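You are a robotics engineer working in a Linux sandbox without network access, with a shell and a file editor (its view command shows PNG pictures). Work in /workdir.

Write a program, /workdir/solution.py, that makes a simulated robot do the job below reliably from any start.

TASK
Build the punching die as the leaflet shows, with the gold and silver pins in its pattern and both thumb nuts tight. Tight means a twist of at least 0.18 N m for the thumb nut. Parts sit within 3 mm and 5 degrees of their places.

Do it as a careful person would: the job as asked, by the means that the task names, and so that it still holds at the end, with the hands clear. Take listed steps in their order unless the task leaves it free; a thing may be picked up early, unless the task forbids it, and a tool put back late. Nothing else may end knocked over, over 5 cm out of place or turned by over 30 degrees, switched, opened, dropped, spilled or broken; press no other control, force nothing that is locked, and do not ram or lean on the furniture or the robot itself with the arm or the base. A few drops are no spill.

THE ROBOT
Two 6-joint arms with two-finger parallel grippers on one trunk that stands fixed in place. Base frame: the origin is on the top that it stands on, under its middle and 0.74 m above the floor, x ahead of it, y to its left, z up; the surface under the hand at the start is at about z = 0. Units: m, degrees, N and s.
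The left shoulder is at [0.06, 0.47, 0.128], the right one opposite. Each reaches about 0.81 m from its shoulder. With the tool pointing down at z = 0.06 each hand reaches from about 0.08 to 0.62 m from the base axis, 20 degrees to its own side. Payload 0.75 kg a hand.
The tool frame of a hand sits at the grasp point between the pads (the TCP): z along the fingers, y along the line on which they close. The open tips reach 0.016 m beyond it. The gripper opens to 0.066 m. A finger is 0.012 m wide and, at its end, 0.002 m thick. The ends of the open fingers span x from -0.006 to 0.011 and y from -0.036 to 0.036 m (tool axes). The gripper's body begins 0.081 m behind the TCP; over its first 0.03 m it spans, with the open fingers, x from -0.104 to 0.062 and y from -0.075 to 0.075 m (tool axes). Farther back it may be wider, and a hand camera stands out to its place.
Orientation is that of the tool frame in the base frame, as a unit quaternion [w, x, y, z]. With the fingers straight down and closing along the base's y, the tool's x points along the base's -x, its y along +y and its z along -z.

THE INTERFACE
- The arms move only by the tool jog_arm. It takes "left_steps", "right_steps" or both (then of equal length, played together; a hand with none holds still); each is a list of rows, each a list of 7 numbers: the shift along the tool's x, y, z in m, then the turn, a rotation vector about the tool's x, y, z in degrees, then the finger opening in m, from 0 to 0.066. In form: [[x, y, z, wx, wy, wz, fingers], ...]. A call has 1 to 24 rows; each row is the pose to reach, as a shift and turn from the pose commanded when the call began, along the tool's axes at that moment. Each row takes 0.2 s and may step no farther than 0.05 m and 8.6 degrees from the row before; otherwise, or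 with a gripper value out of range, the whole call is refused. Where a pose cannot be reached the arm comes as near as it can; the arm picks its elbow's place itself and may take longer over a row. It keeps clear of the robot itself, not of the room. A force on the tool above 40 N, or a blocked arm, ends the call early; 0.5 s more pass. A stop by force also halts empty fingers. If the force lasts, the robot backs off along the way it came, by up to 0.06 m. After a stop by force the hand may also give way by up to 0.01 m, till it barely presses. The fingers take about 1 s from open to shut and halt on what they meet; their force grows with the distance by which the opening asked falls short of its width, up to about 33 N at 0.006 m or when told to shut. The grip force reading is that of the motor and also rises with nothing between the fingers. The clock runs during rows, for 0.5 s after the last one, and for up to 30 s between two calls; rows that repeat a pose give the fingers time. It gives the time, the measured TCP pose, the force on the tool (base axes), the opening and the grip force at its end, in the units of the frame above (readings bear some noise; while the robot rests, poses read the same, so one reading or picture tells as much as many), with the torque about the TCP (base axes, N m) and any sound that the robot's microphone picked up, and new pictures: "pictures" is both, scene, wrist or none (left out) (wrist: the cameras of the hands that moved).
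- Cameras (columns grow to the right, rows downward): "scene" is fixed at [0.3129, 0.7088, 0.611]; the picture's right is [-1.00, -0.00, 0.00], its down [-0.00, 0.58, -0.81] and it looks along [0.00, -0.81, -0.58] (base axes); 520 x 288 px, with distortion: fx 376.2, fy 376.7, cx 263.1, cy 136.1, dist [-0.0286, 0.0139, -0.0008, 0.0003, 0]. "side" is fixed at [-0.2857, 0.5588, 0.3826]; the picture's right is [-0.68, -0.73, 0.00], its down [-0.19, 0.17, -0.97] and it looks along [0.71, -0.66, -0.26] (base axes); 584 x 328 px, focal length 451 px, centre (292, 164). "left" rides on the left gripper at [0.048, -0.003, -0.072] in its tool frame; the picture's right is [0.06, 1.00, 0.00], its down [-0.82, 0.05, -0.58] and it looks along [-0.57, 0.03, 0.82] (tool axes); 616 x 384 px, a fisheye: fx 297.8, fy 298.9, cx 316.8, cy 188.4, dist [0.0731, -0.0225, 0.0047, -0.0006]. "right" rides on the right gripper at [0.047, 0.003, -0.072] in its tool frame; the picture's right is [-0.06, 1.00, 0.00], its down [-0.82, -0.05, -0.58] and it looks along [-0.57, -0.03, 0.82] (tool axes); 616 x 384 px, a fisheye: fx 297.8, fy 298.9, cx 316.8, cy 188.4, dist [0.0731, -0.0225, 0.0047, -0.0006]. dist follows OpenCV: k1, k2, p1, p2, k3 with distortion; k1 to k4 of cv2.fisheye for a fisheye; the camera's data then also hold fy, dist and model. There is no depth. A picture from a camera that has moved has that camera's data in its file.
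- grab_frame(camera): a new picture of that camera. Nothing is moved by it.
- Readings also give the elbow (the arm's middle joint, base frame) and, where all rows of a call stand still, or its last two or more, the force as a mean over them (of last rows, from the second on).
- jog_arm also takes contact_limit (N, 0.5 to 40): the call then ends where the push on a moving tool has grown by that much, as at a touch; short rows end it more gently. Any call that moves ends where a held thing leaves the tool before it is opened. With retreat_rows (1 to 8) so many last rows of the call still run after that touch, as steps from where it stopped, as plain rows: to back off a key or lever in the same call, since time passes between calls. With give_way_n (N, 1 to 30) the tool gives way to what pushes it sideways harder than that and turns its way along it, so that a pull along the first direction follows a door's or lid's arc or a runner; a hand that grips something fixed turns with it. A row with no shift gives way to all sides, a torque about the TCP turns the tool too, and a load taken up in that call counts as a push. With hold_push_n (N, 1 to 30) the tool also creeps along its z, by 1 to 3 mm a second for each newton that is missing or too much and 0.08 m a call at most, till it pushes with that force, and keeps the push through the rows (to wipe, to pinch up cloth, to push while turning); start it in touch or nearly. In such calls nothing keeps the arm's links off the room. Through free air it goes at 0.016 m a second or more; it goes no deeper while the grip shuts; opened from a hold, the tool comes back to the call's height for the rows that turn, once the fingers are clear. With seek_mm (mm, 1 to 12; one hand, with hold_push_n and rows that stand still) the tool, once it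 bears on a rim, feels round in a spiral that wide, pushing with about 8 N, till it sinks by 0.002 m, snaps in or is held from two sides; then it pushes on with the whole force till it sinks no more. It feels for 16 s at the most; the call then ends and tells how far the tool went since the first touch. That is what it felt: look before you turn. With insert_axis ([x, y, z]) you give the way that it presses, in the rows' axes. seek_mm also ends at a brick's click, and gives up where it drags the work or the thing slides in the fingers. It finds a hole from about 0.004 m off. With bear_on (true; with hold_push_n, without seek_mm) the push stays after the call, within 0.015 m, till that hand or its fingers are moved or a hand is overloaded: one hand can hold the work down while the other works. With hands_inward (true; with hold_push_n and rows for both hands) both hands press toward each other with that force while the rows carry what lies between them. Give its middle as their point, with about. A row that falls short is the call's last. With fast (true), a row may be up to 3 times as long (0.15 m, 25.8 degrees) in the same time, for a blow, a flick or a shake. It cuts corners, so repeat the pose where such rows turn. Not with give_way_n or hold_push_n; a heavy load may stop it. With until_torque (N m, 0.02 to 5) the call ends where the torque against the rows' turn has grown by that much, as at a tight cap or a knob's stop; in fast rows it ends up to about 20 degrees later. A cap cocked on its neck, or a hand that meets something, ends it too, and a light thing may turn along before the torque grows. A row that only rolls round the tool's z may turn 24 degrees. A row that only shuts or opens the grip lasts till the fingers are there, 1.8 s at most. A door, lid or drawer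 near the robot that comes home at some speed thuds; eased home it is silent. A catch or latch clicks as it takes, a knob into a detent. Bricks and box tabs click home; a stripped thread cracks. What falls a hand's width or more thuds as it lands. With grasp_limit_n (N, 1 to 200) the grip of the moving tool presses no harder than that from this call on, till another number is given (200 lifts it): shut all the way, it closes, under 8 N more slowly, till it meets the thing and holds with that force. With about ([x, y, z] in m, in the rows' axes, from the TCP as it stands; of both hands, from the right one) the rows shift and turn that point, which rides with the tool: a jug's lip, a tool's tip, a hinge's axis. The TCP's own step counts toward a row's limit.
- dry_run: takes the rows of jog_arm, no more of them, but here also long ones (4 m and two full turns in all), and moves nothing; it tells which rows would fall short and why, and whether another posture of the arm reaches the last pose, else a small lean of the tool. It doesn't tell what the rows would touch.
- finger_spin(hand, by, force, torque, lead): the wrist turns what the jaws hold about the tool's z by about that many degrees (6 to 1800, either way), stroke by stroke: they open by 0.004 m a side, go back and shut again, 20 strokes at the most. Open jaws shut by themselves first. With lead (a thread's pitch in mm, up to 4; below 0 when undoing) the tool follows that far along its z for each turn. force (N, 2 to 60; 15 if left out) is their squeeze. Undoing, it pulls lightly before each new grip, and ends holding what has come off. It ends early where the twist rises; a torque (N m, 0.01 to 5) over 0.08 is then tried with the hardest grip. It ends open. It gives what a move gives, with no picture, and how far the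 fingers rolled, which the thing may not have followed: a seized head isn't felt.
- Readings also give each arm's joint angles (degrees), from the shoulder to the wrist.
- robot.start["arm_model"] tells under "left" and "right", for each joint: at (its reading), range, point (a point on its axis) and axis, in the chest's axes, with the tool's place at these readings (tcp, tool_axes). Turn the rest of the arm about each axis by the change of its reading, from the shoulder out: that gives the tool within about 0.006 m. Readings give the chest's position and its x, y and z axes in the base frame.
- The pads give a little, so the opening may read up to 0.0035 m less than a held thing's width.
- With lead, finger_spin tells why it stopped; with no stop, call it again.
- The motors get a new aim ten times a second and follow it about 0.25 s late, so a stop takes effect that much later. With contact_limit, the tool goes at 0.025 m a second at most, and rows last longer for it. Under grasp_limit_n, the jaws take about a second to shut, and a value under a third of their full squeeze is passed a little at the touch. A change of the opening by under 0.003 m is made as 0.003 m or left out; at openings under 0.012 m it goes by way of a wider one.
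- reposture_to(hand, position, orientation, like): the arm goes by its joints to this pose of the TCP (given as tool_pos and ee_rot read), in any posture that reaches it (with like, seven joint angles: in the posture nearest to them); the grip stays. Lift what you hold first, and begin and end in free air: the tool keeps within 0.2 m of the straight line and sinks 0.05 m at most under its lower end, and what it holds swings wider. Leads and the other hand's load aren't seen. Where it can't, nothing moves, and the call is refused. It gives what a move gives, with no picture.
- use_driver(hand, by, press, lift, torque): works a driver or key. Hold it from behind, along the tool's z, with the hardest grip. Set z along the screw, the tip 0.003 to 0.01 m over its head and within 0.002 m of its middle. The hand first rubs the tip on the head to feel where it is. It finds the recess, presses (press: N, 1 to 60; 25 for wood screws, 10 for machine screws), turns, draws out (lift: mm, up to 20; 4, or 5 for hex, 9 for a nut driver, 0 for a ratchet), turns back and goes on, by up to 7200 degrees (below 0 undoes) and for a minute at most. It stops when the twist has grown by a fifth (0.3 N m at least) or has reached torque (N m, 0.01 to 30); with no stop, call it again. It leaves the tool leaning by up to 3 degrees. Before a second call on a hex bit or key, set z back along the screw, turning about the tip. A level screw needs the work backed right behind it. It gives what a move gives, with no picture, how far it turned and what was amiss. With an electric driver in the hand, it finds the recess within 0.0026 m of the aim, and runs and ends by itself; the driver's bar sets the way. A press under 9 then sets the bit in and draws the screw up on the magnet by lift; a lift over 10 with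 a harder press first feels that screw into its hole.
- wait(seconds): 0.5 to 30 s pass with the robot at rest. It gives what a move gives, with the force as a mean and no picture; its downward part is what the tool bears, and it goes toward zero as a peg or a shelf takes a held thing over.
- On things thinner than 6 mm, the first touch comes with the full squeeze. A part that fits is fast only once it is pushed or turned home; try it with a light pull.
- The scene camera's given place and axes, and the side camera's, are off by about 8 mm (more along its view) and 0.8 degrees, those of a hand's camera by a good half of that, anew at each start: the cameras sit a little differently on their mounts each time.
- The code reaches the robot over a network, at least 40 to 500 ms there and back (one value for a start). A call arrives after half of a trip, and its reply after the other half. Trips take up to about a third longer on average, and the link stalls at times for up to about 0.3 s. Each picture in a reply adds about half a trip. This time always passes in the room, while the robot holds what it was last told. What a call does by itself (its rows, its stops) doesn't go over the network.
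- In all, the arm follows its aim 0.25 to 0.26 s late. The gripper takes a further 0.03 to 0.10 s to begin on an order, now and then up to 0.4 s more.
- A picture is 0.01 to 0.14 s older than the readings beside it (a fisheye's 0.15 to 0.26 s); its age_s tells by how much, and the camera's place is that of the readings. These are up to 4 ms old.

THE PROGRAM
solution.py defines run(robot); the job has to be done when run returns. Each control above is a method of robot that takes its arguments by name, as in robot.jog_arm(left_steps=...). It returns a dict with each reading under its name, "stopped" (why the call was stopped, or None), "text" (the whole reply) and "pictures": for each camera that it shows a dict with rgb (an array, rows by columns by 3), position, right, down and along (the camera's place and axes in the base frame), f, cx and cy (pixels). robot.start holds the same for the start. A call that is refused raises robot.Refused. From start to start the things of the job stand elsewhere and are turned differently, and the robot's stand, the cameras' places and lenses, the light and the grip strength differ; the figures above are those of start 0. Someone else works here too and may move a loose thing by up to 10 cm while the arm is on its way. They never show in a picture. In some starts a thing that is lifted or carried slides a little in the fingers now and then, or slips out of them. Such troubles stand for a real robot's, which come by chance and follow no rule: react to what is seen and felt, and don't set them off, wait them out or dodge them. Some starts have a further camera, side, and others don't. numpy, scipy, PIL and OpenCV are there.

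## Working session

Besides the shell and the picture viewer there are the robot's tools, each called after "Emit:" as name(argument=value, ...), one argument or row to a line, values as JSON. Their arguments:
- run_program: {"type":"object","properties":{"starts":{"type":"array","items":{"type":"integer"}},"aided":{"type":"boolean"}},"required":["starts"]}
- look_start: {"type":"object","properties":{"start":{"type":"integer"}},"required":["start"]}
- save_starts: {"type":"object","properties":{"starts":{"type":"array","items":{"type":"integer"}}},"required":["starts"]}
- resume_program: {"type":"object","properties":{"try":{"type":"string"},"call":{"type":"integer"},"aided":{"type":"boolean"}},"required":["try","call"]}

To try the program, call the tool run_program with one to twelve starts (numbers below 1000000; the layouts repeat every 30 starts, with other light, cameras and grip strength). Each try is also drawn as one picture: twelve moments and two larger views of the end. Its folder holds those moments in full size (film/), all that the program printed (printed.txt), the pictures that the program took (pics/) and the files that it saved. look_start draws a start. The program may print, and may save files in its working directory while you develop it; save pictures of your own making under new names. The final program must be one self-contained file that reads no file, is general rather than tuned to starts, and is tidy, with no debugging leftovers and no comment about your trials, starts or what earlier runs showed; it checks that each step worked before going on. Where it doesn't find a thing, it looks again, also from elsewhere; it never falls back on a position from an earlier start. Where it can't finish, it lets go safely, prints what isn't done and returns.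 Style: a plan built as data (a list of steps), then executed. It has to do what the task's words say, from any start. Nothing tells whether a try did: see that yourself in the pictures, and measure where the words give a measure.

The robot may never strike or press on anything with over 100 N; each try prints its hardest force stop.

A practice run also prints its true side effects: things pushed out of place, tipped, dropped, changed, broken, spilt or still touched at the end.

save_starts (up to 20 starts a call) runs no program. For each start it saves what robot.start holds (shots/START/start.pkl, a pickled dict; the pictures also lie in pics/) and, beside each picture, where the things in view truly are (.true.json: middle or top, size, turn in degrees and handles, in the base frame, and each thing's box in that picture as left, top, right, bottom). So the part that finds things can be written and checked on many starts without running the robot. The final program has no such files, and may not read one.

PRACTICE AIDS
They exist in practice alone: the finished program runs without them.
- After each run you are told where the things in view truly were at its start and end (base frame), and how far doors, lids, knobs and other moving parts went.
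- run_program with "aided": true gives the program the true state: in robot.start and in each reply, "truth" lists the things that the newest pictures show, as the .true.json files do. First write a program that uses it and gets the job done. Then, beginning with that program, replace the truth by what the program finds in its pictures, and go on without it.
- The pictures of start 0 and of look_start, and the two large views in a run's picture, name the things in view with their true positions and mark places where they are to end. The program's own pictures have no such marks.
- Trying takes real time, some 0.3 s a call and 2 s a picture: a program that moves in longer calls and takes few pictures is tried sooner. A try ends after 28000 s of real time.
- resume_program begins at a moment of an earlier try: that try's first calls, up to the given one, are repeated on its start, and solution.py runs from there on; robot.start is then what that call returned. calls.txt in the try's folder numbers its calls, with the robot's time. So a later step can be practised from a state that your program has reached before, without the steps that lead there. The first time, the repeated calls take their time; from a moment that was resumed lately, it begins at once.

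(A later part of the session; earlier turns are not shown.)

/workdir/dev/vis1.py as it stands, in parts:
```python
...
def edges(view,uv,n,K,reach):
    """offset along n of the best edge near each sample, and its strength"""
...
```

View /workdir/v/m1.png

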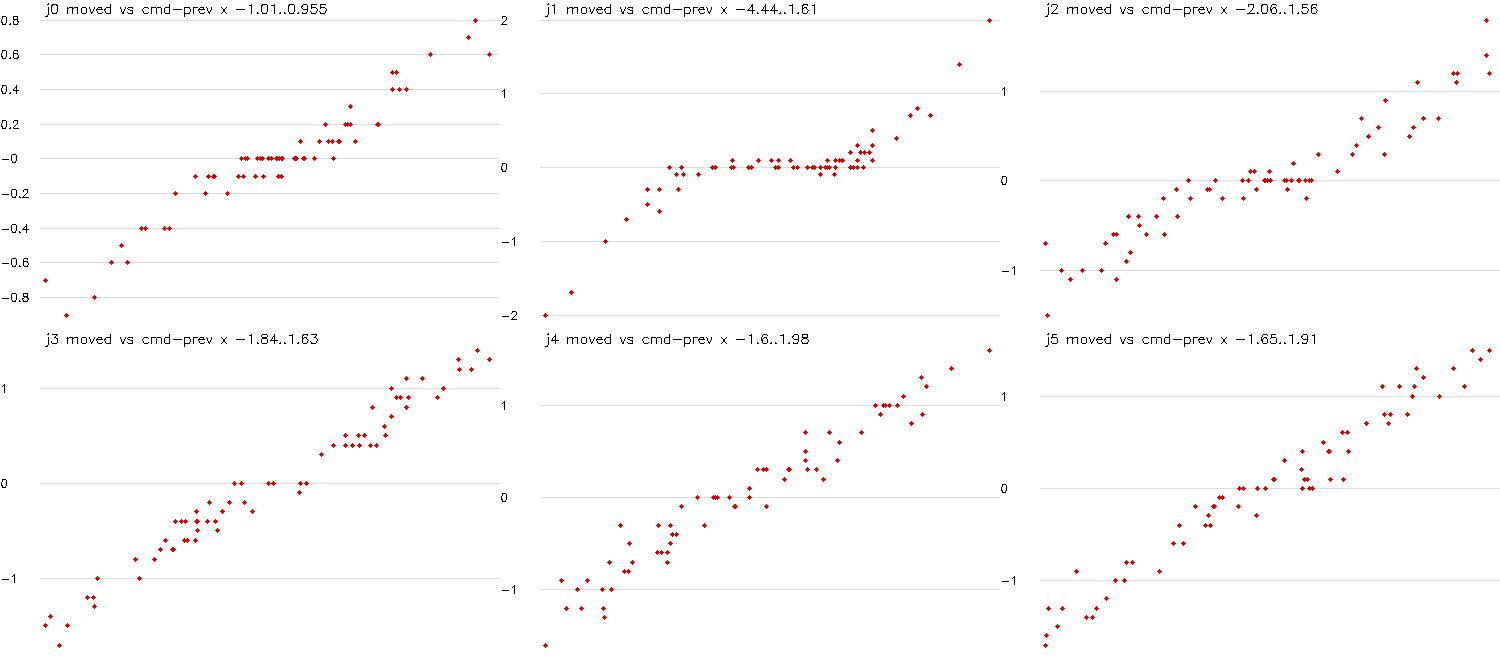

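```bash
mkdir -p /workdir/src && cd /workdir && cat > src/a_geom.py <<'E'
"""Build the punching die of the leaflet with two soft arms and their hand cameras.

Lengths are in mm and angles in degrees; only the calls to the robot use metres.
A pose is a 4 x 4 matrix, a twist is a small shift followed by a rotation vector.
"""
import cv2
import numpy as np
from scipy.spatial.transform import Rotation

DEG = np.pi / 180


class Trouble(Exception):
    """A step cannot be finished."""


# ---------------------------------------------------------------- poses

def pose(place=(0, 0, 0), axes=np.eye(3)):
    T = np.eye(4)
    T[:3, :3], T[:3, 3] = axes, place
    return T


def twist(x):
    return pose(x[:3], cv2.Rodrigues(np.asarray(x[3:], float) * DEG)[0])


def untwist(T):
    return np.r_[T[:3, 3], Rotation.from_matrix(T[:3, :3]).as_rotvec(degrees=True)]


def shift(x=0, y=0, z=0):
    return pose((x, y, z))


def turn(x=0, y=0, z=0):
    return twist((0, 0, 0, x, y, z))


def flat(x, y, z, yaw=0):
    return twist((x, y, z, 0, 0, yaw))


def yaw_of(T):
    return np.arctan2(T[1, 0], T[0, 0]) / DEG


def lean_of(T):
    return np.arccos(np.clip(T[2, 2], -1, 1)) / DEG


def inverse(T):
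    return pose(-T[:3, :3].T @ T[:3, 3], T[:3, :3].T)


def carry(T, points):
    return np.asarray(points, float) @ T[:3, :3].T + T[:3, 3]


def adjoint(T):
    """Matrix that takes a twist of frame T to the same motion in T's parent frame."""
    A = np.zeros((6, 6))
    A[:3, :3] = A[3:, 3:] = T[:3, :3]
    A[:3, 3:] = np.cross(T[:3, 3], T[:3, :3].T).T * DEG
    return A


def between(start, end, part):
    axes = (start @ twist(untwist(inverse(start) @ end) * part))[:3, :3]
    return pose(start[:3, 3] + (end[:3, 3] - start[:3, 3]) * part, axes)


DOWN = turn(y=180)


# ---------------------------------------------------------------- the arm's links

UPPER_ARM, FOREARM, WRIST_TO_TOOL = np.array([59.55, 0, 300]), 300, 200
LINKS = ((shift(), 2), (shift(), 1), (shift(*UPPER_ARM) @ turn(y=-90), 1),
         (shift(x=FOREARM), 0), (shift(), 1), (shift(), 0))
FLANGE = shift(x=WRIST_TO_TOOL) @ turn(y=90)
JOINT_RANGE = np.array([[-170, -100, 18, -170, 8, -168], [170, 68, 172, 170, 122, 168]])


def chain(shoulder, angles):
    """The tool's pose, and the twist that each joint gives it per degree."""
    T, twists = shift(*shoulder), []
    for (link, axis), angle in zip(LINKS, angles):
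        T = T @ link @ turn(*np.eye(3)[axis] * angle)
        twists.append(np.r_[np.cross(T[:3, 3], T[:3, axis]) * DEG, T[:3, axis]])
    return T @ FLANGE, np.array(twists).T


def joint_angles(shoulder, T):
    """Angles, elbow up, that put the tool at T; None beyond the arm's length."""
    wrist = T[:3, 3] - T[:3, 2] * WRIST_TO_TOOL - shoulder
    upper, span = np.linalg.norm(UPPER_ARM), np.linalg.norm(wrist)
    if not 100 < span < upper + FOREARM:
        return None
    bend = np.arccos((span ** 2 - upper ** 2 - FOREARM ** 2) / (2 * upper * FOREARM)) / DEG
    rise = np.arccos((span ** 2 + upper ** 2 - FOREARM ** 2) / (2 * upper * span)) / DEG
    crank = np.arctan2(UPPER_ARM[0], UPPER_ARM[2]) / DEG
    yaw = np.arctan2(wrist[1], wrist[0]) / DEG
    lift = np.arccos(wrist[2] / span) / DEG - rise - crank
    forearm = turn(z=yaw) @ turn(y=lift + bend + crank - 90)
    rest = (inverse(forearm) @ T @ inverse(FLANGE))[:3, :3]
    return np.r_[yaw, lift, bend + crank, Rotation.from_matrix(rest).as_euler('XYX', degrees=True)]


E
cat > src/b_shape.py <<'E'
# ---------------------------------------------------------------- shapes

class Shape:
    """Points along the edges of a body.

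    boxes are (length, width, bottom, top), cylinders (x, y, radius, bottom, top),
    holes and rims (x, y, radius, height); a hole is darker than the face around it.
    lines are (start, end, count) and show from all sides.
    """

    def __init__(self, boxes=(), cylinders=(), holes=(), rims=(), lines=()):
        self.boxes = np.array([[[-a / 2, -b / 2, c], [a / 2, b / 2, d]] for a, b, c, d in boxes])
        self.cylinders, unit, rows, flanks = cylinders, np.eye(3), [], []

        def add(points, step, face, other_face, dark=0):
            columns = [np.broadcast_to(v, points.shape) for v in (points, step, face, other_face)]
            rows.append(np.c_[(*columns, np.full(len(points), dark))])

        def line(start, end, count, face, other_face):
            step = np.subtract(end, start) / count
            add(start + step * (np.arange(count)[:, None] + 0.5), step, face, other_face)

        def circle(x, y, radius, z):
            count = int(np.clip(radius * 3.5, 16, 40))
            angle = np.arange(count) * 2 * np.pi / count
            out = np.c_[np.cos(angle), np.sin(angle), np.zeros(count)]
            return out * radius + (x, y, z), np.cross(unit[2], out) * radius * angle[1], out

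        for box in self.boxes:
            for i, j, k in ((0, 1, 2), (1, 2, 0), (2, 0, 1)):
                for u, v in ((0, 0), (0, 1), (1, 0), (1, 1)):
                    start = unit[j] * box[u, j] + unit[k] * box[v, k]
                    line(start + unit[i] * box[0, i], start + unit[i] * box[1, i],
                         int(max(3, (box[1, i] - box[0, i]) / 4)),
                         unit[j] * (2 * u - 1), unit[k] * (2 * v - 1))
        for x, y, radius, bottom, top in cylinders:
            add(*circle(x, y, radius, bottom), -unit[2])
            add(*circle(x, y, radius, top), unit[2])
            count = int(max(3, (top - bottom) / 1.5))
            step = (top - bottom) / count
            flanks += [(x, y, radius, bottom + step * (i + 0.5), step, side)
                       for i in range(count) for side in (-1, 1)]
        for dark, circles in enumerate((rims, holes)):
            for ring in circles:
                add(*circle(*ring)[:2], unit[2], unit[2], dark)
        for start, end, count in lines:
            line(start, end, count, unit[2], -unit[2])
        self.rows, self.flanks = np.vstack(rows), np.array(flanks).reshape(-1, 6)

    def outline(self, eye):
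        """Edge points that face the eye, the step to the next point, and which lie on a hole."""
        sight = eye - self.rows[:, :3]
        rows = self.rows[((sight * self.rows[:, 6:9]).sum(1) > 0) | ((sight * self.rows[:, 9:12]).sum(1) > 0)]
        x, y, radius, z, step, side = self.flanks.T
        reach = np.hypot(eye[0] - x, eye[1] - y) + 1e-9
        angle = np.arctan2(eye[1] - y, eye[0] - x) + side * np.arccos(np.minimum(radius / reach, 1))
        flanks = np.c_[x + radius * np.cos(angle), y + radius * np.sin(angle), z]
        return (np.vstack([rows[:, :3], flanks]), np.vstack([rows[:, 3:6], np.outer(step, (0, 0, 1))]),
                np.r_[rows[:, 12], 0 * z] > 0)

    def hides(self, points, eye, skin=0.15):
        """Which points cannot be seen from the eye because of this shape."""
        way, hidden = eye - points, np.zeros(len(points), bool)
        way[np.abs(way) < 1e-6] = 1e-6
        for low, high in self.boxes:
            a, b = (low + skin - points) / way, (high - skin - points) / way
            enter, leave = np.minimum(a, b).max(1), np.maximum(a, b).min(1)
            hidden |= (leave > np.maximum(enter, 0)) & (enter < 1)
        for x, y, radius, bottom, top in self.cylinders:
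            off, square = points[:, :2] - (x, y), (way[:, :2] ** 2).sum(1)
            middle = -(off * way[:, :2]).sum(1) / square
            half = np.sqrt(np.maximum(middle ** 2 - ((off ** 2).sum(1) - (radius - skin) ** 2) / square, 0))
            a, b = (bottom + skin - points[:, 2]) / way[:, 2], (top - skin - points[:, 2]) / way[:, 2]
            enter = np.maximum(middle - half, np.minimum(a, b))
            leave = np.minimum(middle + half, np.maximum(a, b))
            hidden |= (leave > np.maximum(enter, 0)) & (enter < 1)
        return hidden


# Corners of the finger on the +y side in the tool frame, y counted from its pad.
FINGER_TIP = np.array([3.6, 0, 16])
FINGER = FINGER_TIP + np.array([[-25.17, 5.49, -56], [-4.87, -0.1, 0], [4.87, -0.05, 0],
                                [4.87, 2.22, 0], [16.61, 26.78, -58]])


def finger_corners(opening):
    return [(FINGER + (0, opening / 2, 0)) * (1, side, 1) for side in (-1, 1)]


def finger_shape(opening):
    lines = []
    for far, tip_far, tip_near, tip_outer, near in finger_corners(opening):
        for a, b, start, end, count in ((tip_outer, near, 0.03, 0.75, 40), (tip_far, far, 0.06, 0.75, 40),
                                        (tip_near, tip_far, 0.15, 0.85, 10)):
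            lines.append((a + (b - a) * start, a + (b - a) * end, count))
    return Shape(lines=lines)


# ---------------------------------------------------------------- pictures

class View:
    """One picture of a hand's fisheye camera; free marks what the fingers leave in sight."""

    def __init__(self, picture, camera):
        self.image = picture['rgb'].astype(np.float32)
        self.height, self.width = self.image.shape[:2]
        self.focal = np.array([picture['f'], picture['fy']])
        self.centre = np.array([picture['cx'], picture['cy']])
        self.lens = np.r_[np.array(picture['dist'])[::-1], 1]
        self.camera, self.free, self.layers = camera, np.ones((self.height, self.width), bool), {}

    def project(self, points):
        """Pixels of points given in the camera's frame."""
        off = np.hypot(points[..., 0], points[..., 1]) + 1e-9
        angle = np.arctan2(off, points[..., 2])
        bent = angle * np.polyval(self.lens, np.minimum(angle, 1.5) ** 2)
        return points[..., :2] * (bent / off)[..., None] * self.focal + self.centre

    def pixels(self, points):
        return self.project(carry(inverse(self.camera.pose()), points))

    def shows(self, pixels, behind_fingers=True):
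        u, v = np.moveaxis(np.round(pixels).astype(int), -1, 0)
        inside = (u > 3) & (u < self.width - 4) & (v > 3) & (v < self.height - 4)
        return inside & self.free[v * inside, u * inside] if behind_fingers else inside

    def sample(self, pixels, image=None, smooth=cv2.INTER_LINEAR):
        return cv2.remap(self.image if image is None else image, pixels.astype(np.float32), None,
                         smooth, borderMode=cv2.BORDER_REPLICATE)

    def mask_fingers(self, opening):
        mask = np.zeros(self.free.shape, np.uint8)
        for side, corners in zip((-1, 1), finger_corners(opening)):
            corners[0] += (corners[0] - corners[1]) * 0.18
            corners[4] += (corners[3] - corners[4]) * 0.09
            rim = np.vstack([np.linspace(a, b, 8) for a, b in zip(corners, corners[1:])])
            rim = self.project(carry(inverse(self.camera.offset), rim))
            out = rim[-1, 0] + side * 900
            rim = np.vstack([rim, (out, rim[-1, 1] - 40), (out, 900), (rim[0, 0], 900)])
            cv2.fillPoly(mask, [np.round(rim).astype(np.int32)], 1)
        self.free = cv2.dilate(mask, np.ones((7, 7), np.uint8)) == 0

    def edge_layers(self, blur):
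        """Strength of edges in eight directions, spread over blur pixels."""
        if not self.layers:
            smooth = cv2.GaussianBlur(self.image, (0, 0), 0.8)
            gx, gy = (cv2.Sobel(smooth, -1, i, 1 - i, scale=1 / 8) for i in (1, 0))
            xx, xy, yy = (gx * gx).mean(2), (gx * gy).mean(2), (gy * gy).mean(2)
            self.layers[0] = []
            for angle in np.arange(8) * np.pi / 8:
                c, s = np.cos(angle), np.sin(angle)
                across = np.maximum(c * c * xx + 2 * c * s * xy + s * s * yy, 0)
                edge = np.maximum(np.sqrt(across) - 1.5 * np.sqrt(np.maximum(xx + yy - across, 0)) - 0.4, 0)
                self.layers[0].append((edge / (edge + 2.5)).astype(np.float32))
        if blur not in self.layers:
            disc = cv2.getStructuringElement(cv2.MORPH_ELLIPSE, (blur // 2 * 2 + 1,) * 2)
            layers = [cv2.GaussianBlur(cv2.dilate(e, disc), (0, 0), 0.6 * blur) for e in self.layers[0]]
            self.layers[blur] = np.pad(layers, ((0, 0), (1, 1), (1, 1)), constant_values=0.15)
        return self.layers[blur]

    def search(self, marks, motion, blurs, count=2500):
        """The x, in standard deviations, for which marks moved by motion @ x lie best on edges."""
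        chance, size = np.random.default_rng(0), motion.shape[2]
        mean, spread = np.zeros(size), np.eye(size)
        layer = np.round(np.arctan2(marks.normal[:, 1], marks.normal[:, 0]) / (np.pi / 8)).astype(np.int32) % 8
        motion, start = motion.astype(np.float32), marks.pixel.astype(np.float32) + 1.5
        weight = (marks.weight / marks.weight.sum()).astype(np.float32)
        for blur in blurs:
            layers = self.edge_layers(blur)
            trials = (mean + chance.standard_normal((count, size)) @ spread.T).astype(np.float32)
            trials[0] = mean
            u, v = (np.clip(trials @ motion[:, i].T + start[:, i], 0, limit + 1).astype(np.int32)
                    for i, limit in enumerate((self.width, self.height)))
            score = layers.ravel()[(layer * (self.height + 2) + v) * (self.width + 2) + u] @ weight
            best = trials[np.argsort(0.002 * (trials ** 2).sum(1) - score)[:count // 40]]
            mean = (best[0] + best[:8].mean(0)) / 2
            spread = np.linalg.cholesky((best - mean).T @ (best - mean) * 1.2 / len(best)
                                        + 0.03 * spread @ spread.T + 1e-8 * np.eye(size))
        return best[0].astype(float)

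    def nearest_edges(self, marks, reach):
        """Distance along each mark's normal to the best edge within reach, and that edge's strength."""
        steps = np.arange(-reach - 1.5, reach + 1.6, 0.5)
        across = marks.pixel[:, None] + marks.normal[:, None] * steps[:, None]
        along = (marks.normal[:, ::-1] * (1, -1) * np.where(marks.dark, 0.5, 1)[:, None])[:, None]
        colour = sum(self.sample(across + along * i, smooth=cv2.INTER_CUBIC) for i in (-1, 0, 1)) / 3
        slope = (colour[:, 4:] - colour[:, :-4] + colour[:, 3:-1] - colour[:, 1:-3]) / 3
        slope = np.where(marks.dark[:, None], slope.mean(2), np.sqrt((slope ** 2).mean(2)))
        before, here, after, steps = slope[:, :-2], slope[:, 1:-1], slope[:, 2:], steps[3:-3]
        peaks = np.where((here >= before) & (here > after) & (here > 1), here, 0)
        best = np.arange(len(peaks)), (np.sqrt(peaks) * np.exp(-1.4 * (steps / reach) ** 2)).argmax(1)
        curve = np.minimum(before[best] - 2 * here[best] + after[best], -1e-6)
        fine = np.clip(0.25 * (before[best] - after[best]) / curve, -0.5, 0.5)
        return steps[best[1]] + fine, peaks[best]


E
cat > src/c_map.py <<'E'
# ---------------------------------------------------------------- the map

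class Frame:
    """A pose relative to a base frame (None is the table), with six uncertain numbers."""

    def __init__(self, world, base, offset):
        self.base, self.offset, self.index = base, offset, world.enrol(self)

    def pose(self):
        return self.offset if self.base is None else self.base.pose() @ self.offset

    def nudge(self, x):
        self.offset = self.offset @ twist(x)

    def sway(self):
        """Twist, in the table's frame, per unit of each of the six numbers."""
        return adjoint(self.pose())

    def rides_on(self, other):
        return self is other or (self.base is not None and self.base.rides_on(other))


class Joints(Frame):
    """An arm's tool; its six numbers are the errors of the joint readings."""

    def __init__(self, world, shoulder):
        super().__init__(world, None, np.zeros(6))
        self.shoulder, self.angles = np.array(shoulder, float), np.zeros(6)

    def pose(self):
        return chain(self.shoulder, self.angles + self.offset)[0]

    def nudge(self, x):
        self.offset = self.offset + x

    def sway(self):
        return chain(self.shoulder, self.angles + self.offset)[1]


class Thing(Frame):
    """A body of some kind, with its origin under its middle."""

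    def __init__(self, world, name, kind, base=None, offset=shift()):
        super().__init__(world, base, offset)
        self.name, self.kind, self.shape, self.known = name, kind, kind.shape, False
        world.things.append(self)


class Marks:
    """The edge points of some things that a view should show, and how the map moves them."""

    def __init__(self, world, view, things):
        camera, hand = view.camera.pose(), view.camera.base
        to_camera, camera_sway, found = inverse(camera), world.sway(view.camera), []
        blockers = [(t.shape, inverse(t.pose())) for t in world.things if t.known or t in things]
        for number, thing in enumerate(things):
            T = thing.pose()
            points, steps, dark = thing.shape.outline(carry(inverse(T), camera[:3, 3]))
            points, steps = carry(T, points), steps @ T[:3, :3].T
            seen = np.flatnonzero(view.shows(view.pixels(points), not thing.rides_on(hand)))
            for shape, to_shape in blockers:
                seen = seen[~shape.hides(carry(to_shape, points[seen]), carry(to_shape, camera[:3, 3]))]
            points, steps = points[seen], steps[seen]
            pixel = view.project(carry(to_camera, points))
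            by_shift = np.stack([view.project(carry(to_camera, points + axis * 0.01)) - pixel
                                 for axis in np.eye(3)], 2) * 100
            by_twist = np.concatenate([by_shift, np.cross(points[:, None], by_shift) * DEG], 2)
            found.append((pixel, np.einsum('nij,nj->ni', by_shift, steps), dark[seen],
                          by_twist @ (world.sway(thing) - camera_sway), np.full(len(seen), number)))
        self.pixel, step, self.dark, self.motion, self.owner = (np.concatenate(c) for c in zip(*found))
        length = np.linalg.norm(step, axis=1) + 1e-9
        self.normal = step[:, ::-1] * (-1, 1) / length[:, None]
        self.weight = np.minimum(length / 3, 1) * np.where(self.dark, 2, 1)

    def thin(self, count):
        keep = slice(None, None, len(self.pixel) // count + 1)
        for name, values in vars(self).items():
            setattr(self, name, values[keep])
        return self


class World:
    """Where everything is and how well that is known: a Kalman filter fed with edges."""

    def __init__(self):
        self.frames, self.things, self.doubt = [], [], np.zeros((0, 0))

    def enrol(self, frame):
        self.frames.append(frame)
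        self.doubt = np.pad(self.doubt, (0, 6))
        return slice(len(self.doubt) - 6, len(self.doubt))

    def sway(self, frame):
        sway = np.zeros((6, len(self.doubt)))
        while frame is not None:
            sway[:, frame.index], frame = frame.sway(), frame.base
        return sway

    def nudge(self, x):
        for frame in self.frames:
            if x[frame.index].any():
                frame.nudge(x[frame.index])

    def save(self):
        return [(f.base, f.offset) for f in self.frames], self.doubt.copy()

    def restore(self, saved):
        for frame, (base, offset) in zip(self.frames, saved[0]):
            frame.base, frame.offset = base, offset
        self.doubt = saved[1].copy()

    def fade(self, frame, keep):
        self.doubt[frame.index] *= keep
        self.doubt[:, frame.index] *= keep

    def loosen(self, frame, sigmas, about=None):
        """Add doubt about a frame, given along its own axes or those of the pose about."""
        A = np.eye(6) if about is None else adjoint(inverse(frame.pose()) @ about)
        self.doubt[frame.index, frame.index] += A @ np.diag(np.square(sigmas)) @ A.T

    def put(self, thing, base, T, sigmas, about=None):
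        """Say that a thing is at T and from now on moves with base."""
        thing.base, thing.offset, thing.known = base, T if base is None else inverse(base.pose()) @ T, True
        self.fade(thing, 0)
        self.loosen(thing, sigmas, about)

    def root(self):
        values, vectors = np.linalg.eigh(self.doubt)
        return vectors[:, values > 1e-9] * np.sqrt(values[values > 1e-9])

    def anchor(self, view, thing, sigma):
        """Take it that a thing shows within sigma pixels of where the map has it."""
        motion = Marks(self, view, [thing]).motion
        rows = motion.reshape(-1, len(self.doubt)) @ (root := self.root())
        certainty = np.eye(root.shape[1]) + rows.T @ rows * 2 / (max(len(motion), 1) * sigma ** 2)
        self.doubt = root @ np.linalg.solve(certainty, root.T)

    def fit(self, view, things):
        """Move the map so that the things lie on the view's edges; give the share of each that does."""
        root = self.root()
        total = np.zeros(root.shape[1])
        for scale in (1.2, 0.25):
            marks = Marks(self, view, things).thin(450)
            if len(marks.pixel) < 12:
                return np.zeros(len(things))
            motion = marks.motion @ root * scale
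            _, sizes, ways = np.linalg.svd(motion.reshape(-1, len(total)), full_matrices=False)
            sizes /= np.sqrt(len(motion))
            if sizes[0] > 1:
                ways = ways[sizes > 0.4][:10]
                blurs = [b for b in (16, 12, 8, 8, 4, 4, 2, 2) if b <= max(sizes[0] * 0.7, 2)]
                step = view.search(marks, motion @ ways.T, blurs) @ ways * scale
                self.nudge(root @ step)
                total += step
        for reach in (4, 3, 2, 2):
            marks = Marks(self, view, things)
            if len(marks.pixel) < 12:
                return np.zeros(len(things))
            miss, strength = view.nearest_edges(marks, reach)
            rows, step = np.einsum('ni,nij->nj', marks.normal, marks.motion) @ root, 0 * total
            for _ in range(3):
                left = miss - rows @ step
                weight = marks.weight * np.minimum(strength / 10, 1) / (1 + (left * 2.5 / reach) ** 2) ** 2
                certainty = np.eye(len(total)) + rows.T @ (rows * weight[:, None])
                step = np.linalg.solve(certainty, rows.T @ (weight * miss) - total)
            self.nudge(root @ step)
            total += step
        self.doubt = root @ np.linalg.solve(certainty, root.T)
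        hit = (np.abs(miss - rows @ step) < 0.9) * np.clip(strength / 2 - 0.5, 0, 1) * marks.weight
        self.last = marks, hit, total  #D
        return (np.bincount(marks.owner, hit, len(things))
                / (np.bincount(marks.owner, marks.weight, len(things)) + 3))


# ---------------------------------------------------------------- finding things by colour

# Log ratios red : green and blue : green, counted from those of the table.
HUES = {'table': (0, 0), 'grey': (0.3, 0.22), 'wood': (0.52, -0.25), 'blue': (-0.2, 0.7), 'red': (1.3, 0.15)}
AREA_CORNER, AREA_SIZE, CELL = np.array([60, -580]), (290, 540), 2


def colour_map(view, height):
    """For each colour, how much each cell of the work area has it (-1 to 1; 0 where unseen)."""
    cells = np.moveaxis(np.indices(AREA_SIZE), 0, -1) * CELL + AREA_CORNER
    pixels = view.pixels(np.dstack([cells, np.full(AREA_SIZE, height)]))
    seen = view.shows(pixels)
    if seen.sum() < 100:
        return None
    red, green, blue = np.moveaxis(np.log(view.sample(pixels, cv2.blur(view.image, (2, 2))) + 6), -1, 0)
    tone = np.dstack([red - green, blue - green, green])
    greenness = -tone[seen][:, :2].sum(1)
    tone -= np.median(tone[seen][greenness >= np.median(greenness)], 0)
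    like = {name: 1 / (((tone[..., :2] - hue) ** 2).sum(2) + 0.003) ** 2 for name, hue in HUES.items()}
    share = {name: value / sum(like.values()) for name, value in like.items()}
    share['black'] = (1 - share['wood']) * np.clip(-0.5 - tone[..., 2] * 2, 0, 1) * (1 - share['table'] / 2)
    share['light'] = share['grey'] * np.clip(0.7 + tone[..., 2] * 2, 0, 1)
    return {name: ((2 * value - 1) * seen).astype(np.float32) for name, value in share.items()}


def candidates(view, kind, height, count):
    """Poses at which a patch of the kind's size and colour lies in the view, best first."""
    colours = colour_map(view, height + kind.height)
    if colours is None:
        return []
    half = int(kind.length / 2 + 14) // CELL + 4
    x, y = (np.indices((2 * half + 1,) * 2) - half) * CELL
    yaws, scores = np.arange(-90, 90, 3 if kind.length > 50 else 180), []
    for yaw in yaws * DEG:
        along, across = x * np.cos(yaw) + y * np.sin(yaw), y * np.cos(yaw) - x * np.sin(yaw)
        outside = np.maximum(np.abs(along) - kind.length / 2, np.abs(across) - kind.width / 2)
        inner, border = outside < 0, (outside > 2) & (outside < 14)
        pattern = (inner / inner.sum() - border / border.sum()).astype(np.float32)
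        scores.append(cv2.filter2D(colours[kind.colour], -1, pattern, borderType=cv2.BORDER_CONSTANT))
    best, best_yaw, poses = np.max(scores, 0), yaws[np.argmax(scores, 0)], []
    while len(poses) < count and best.max() > 0.5:
        cell = np.unravel_index(best.argmax(), best.shape)
        poses.append(flat(*(AREA_CORNER + np.array(cell) * CELL), height, best_yaw[cell]))
        cv2.circle(best, (int(cell[1]), int(cell[0])), int(min(kind.length, 60) / CELL), 0, -1)
    return poses


E
cat > src/d_kit.py <<'E'
# ---------------------------------------------------------------- the kit

class Kind:
    """Shape, outer size and colour of a kind of thing."""

    def __init__(self, shape, length, width, height, colour):
        self.shape, self.length, self.width, self.height, self.colour = shape, length, width, height, colour


POSTS = {'left': 121.9, 'right': -121.9}          # along the die, whose x points to the robot's left
POST_TOP = 92
PIN_HOLES = (3.5 - np.arange(8)) * 25.4
RACK_HOLES = (3.5 - np.arange(8)) * 36


def ring_kind(radius, bore, height, colour):
    shape = Shape(cylinders=[(0, 0, radius, 0, height)], rims=[(0, 0, bore, height)])
    return Kind(shape, 2 * radius, 2 * radius, height, colour)


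def bar_kind(width, height, post_hole, pin_hole, colour):
    holes = [(x, 0, post_hole, height) for x in POSTS.values()]
    holes += [(x, 0, pin_hole, height) for x in PIN_HOLES if pin_hole]
    return Kind(Shape([(273.8, width, 0, height)], holes=holes), 273.8, width, height, colour)


def pin_kind(length, colour):
    shape = Shape(cylinders=[(0, 0, 3, 0, length - 10), (0, 0, 6.4, length - 10, length)])
    return Kind(shape, 12.8, 12.8, length, colour)


DIE = Kind(Shape([(283.8, 72, 0, 18)], [(x, 0, 4, 18, POST_TOP) for x in POSTS.values()],
                 [(x, 0, 3.1, 18) for x in PIN_HOLES]), 284, 72, 18, 'grey')
TRAY = Kind(Shape([(168, 108, 0, 10)]), 168, 108, 10, 'wood')
RACK = Kind(Shape([(290, 48, 0, 6), (290, 32, 6, 30)]), 290, 48, 15, 'wood')
GUIDE_BAR = bar_kind(30, 14, 4.3, 3.3, 'light')
PIN_CARRIER = bar_kind(26, 8, 4.2, 3.1, 'black')
PRESSURE_BAR = bar_kind(24, 8, 4.5, 0, 'blue')
SPACER = ring_kind(12, 4.6, 5, 'wood')
BUFFER = ring_kind(10.4, 4.5, 20, 'red')
NUT = ring_kind(13.9, 4.1, 14, 'black')
GOLD_PIN, SILVER_PIN = pin_kind(51, 'wood'), pin_kind(47, 'grey')
RAIL_TOP, RACK_FLOOR = 12, 6
ON_TRAY = (('spacer', SPACER, -60, 18), ('buffer', BUFFER, 0, 10), ('nut', NUT, 60, 10))


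E
python3 - <<'E'
import pickle,numpy as np
from scipy.spatial.transform import Rotation as R
M=pickle.load(open('/workdir/dev/mount.pkl','rb'))
for h in M: print(h,M[h][:3,3]*1e3,R.from_matrix(M[h][:3,:3]).as_rotvec(degrees=True))
E
```

```text
left [ 47.43781589  -2.93148216 -71.9373367 ] [-28.10962017 -26.41366321  83.62863789]
right [ 47.60378903   2.81627501 -71.86600307] [-26.88291774 -28.55309344  90.19771288]
```

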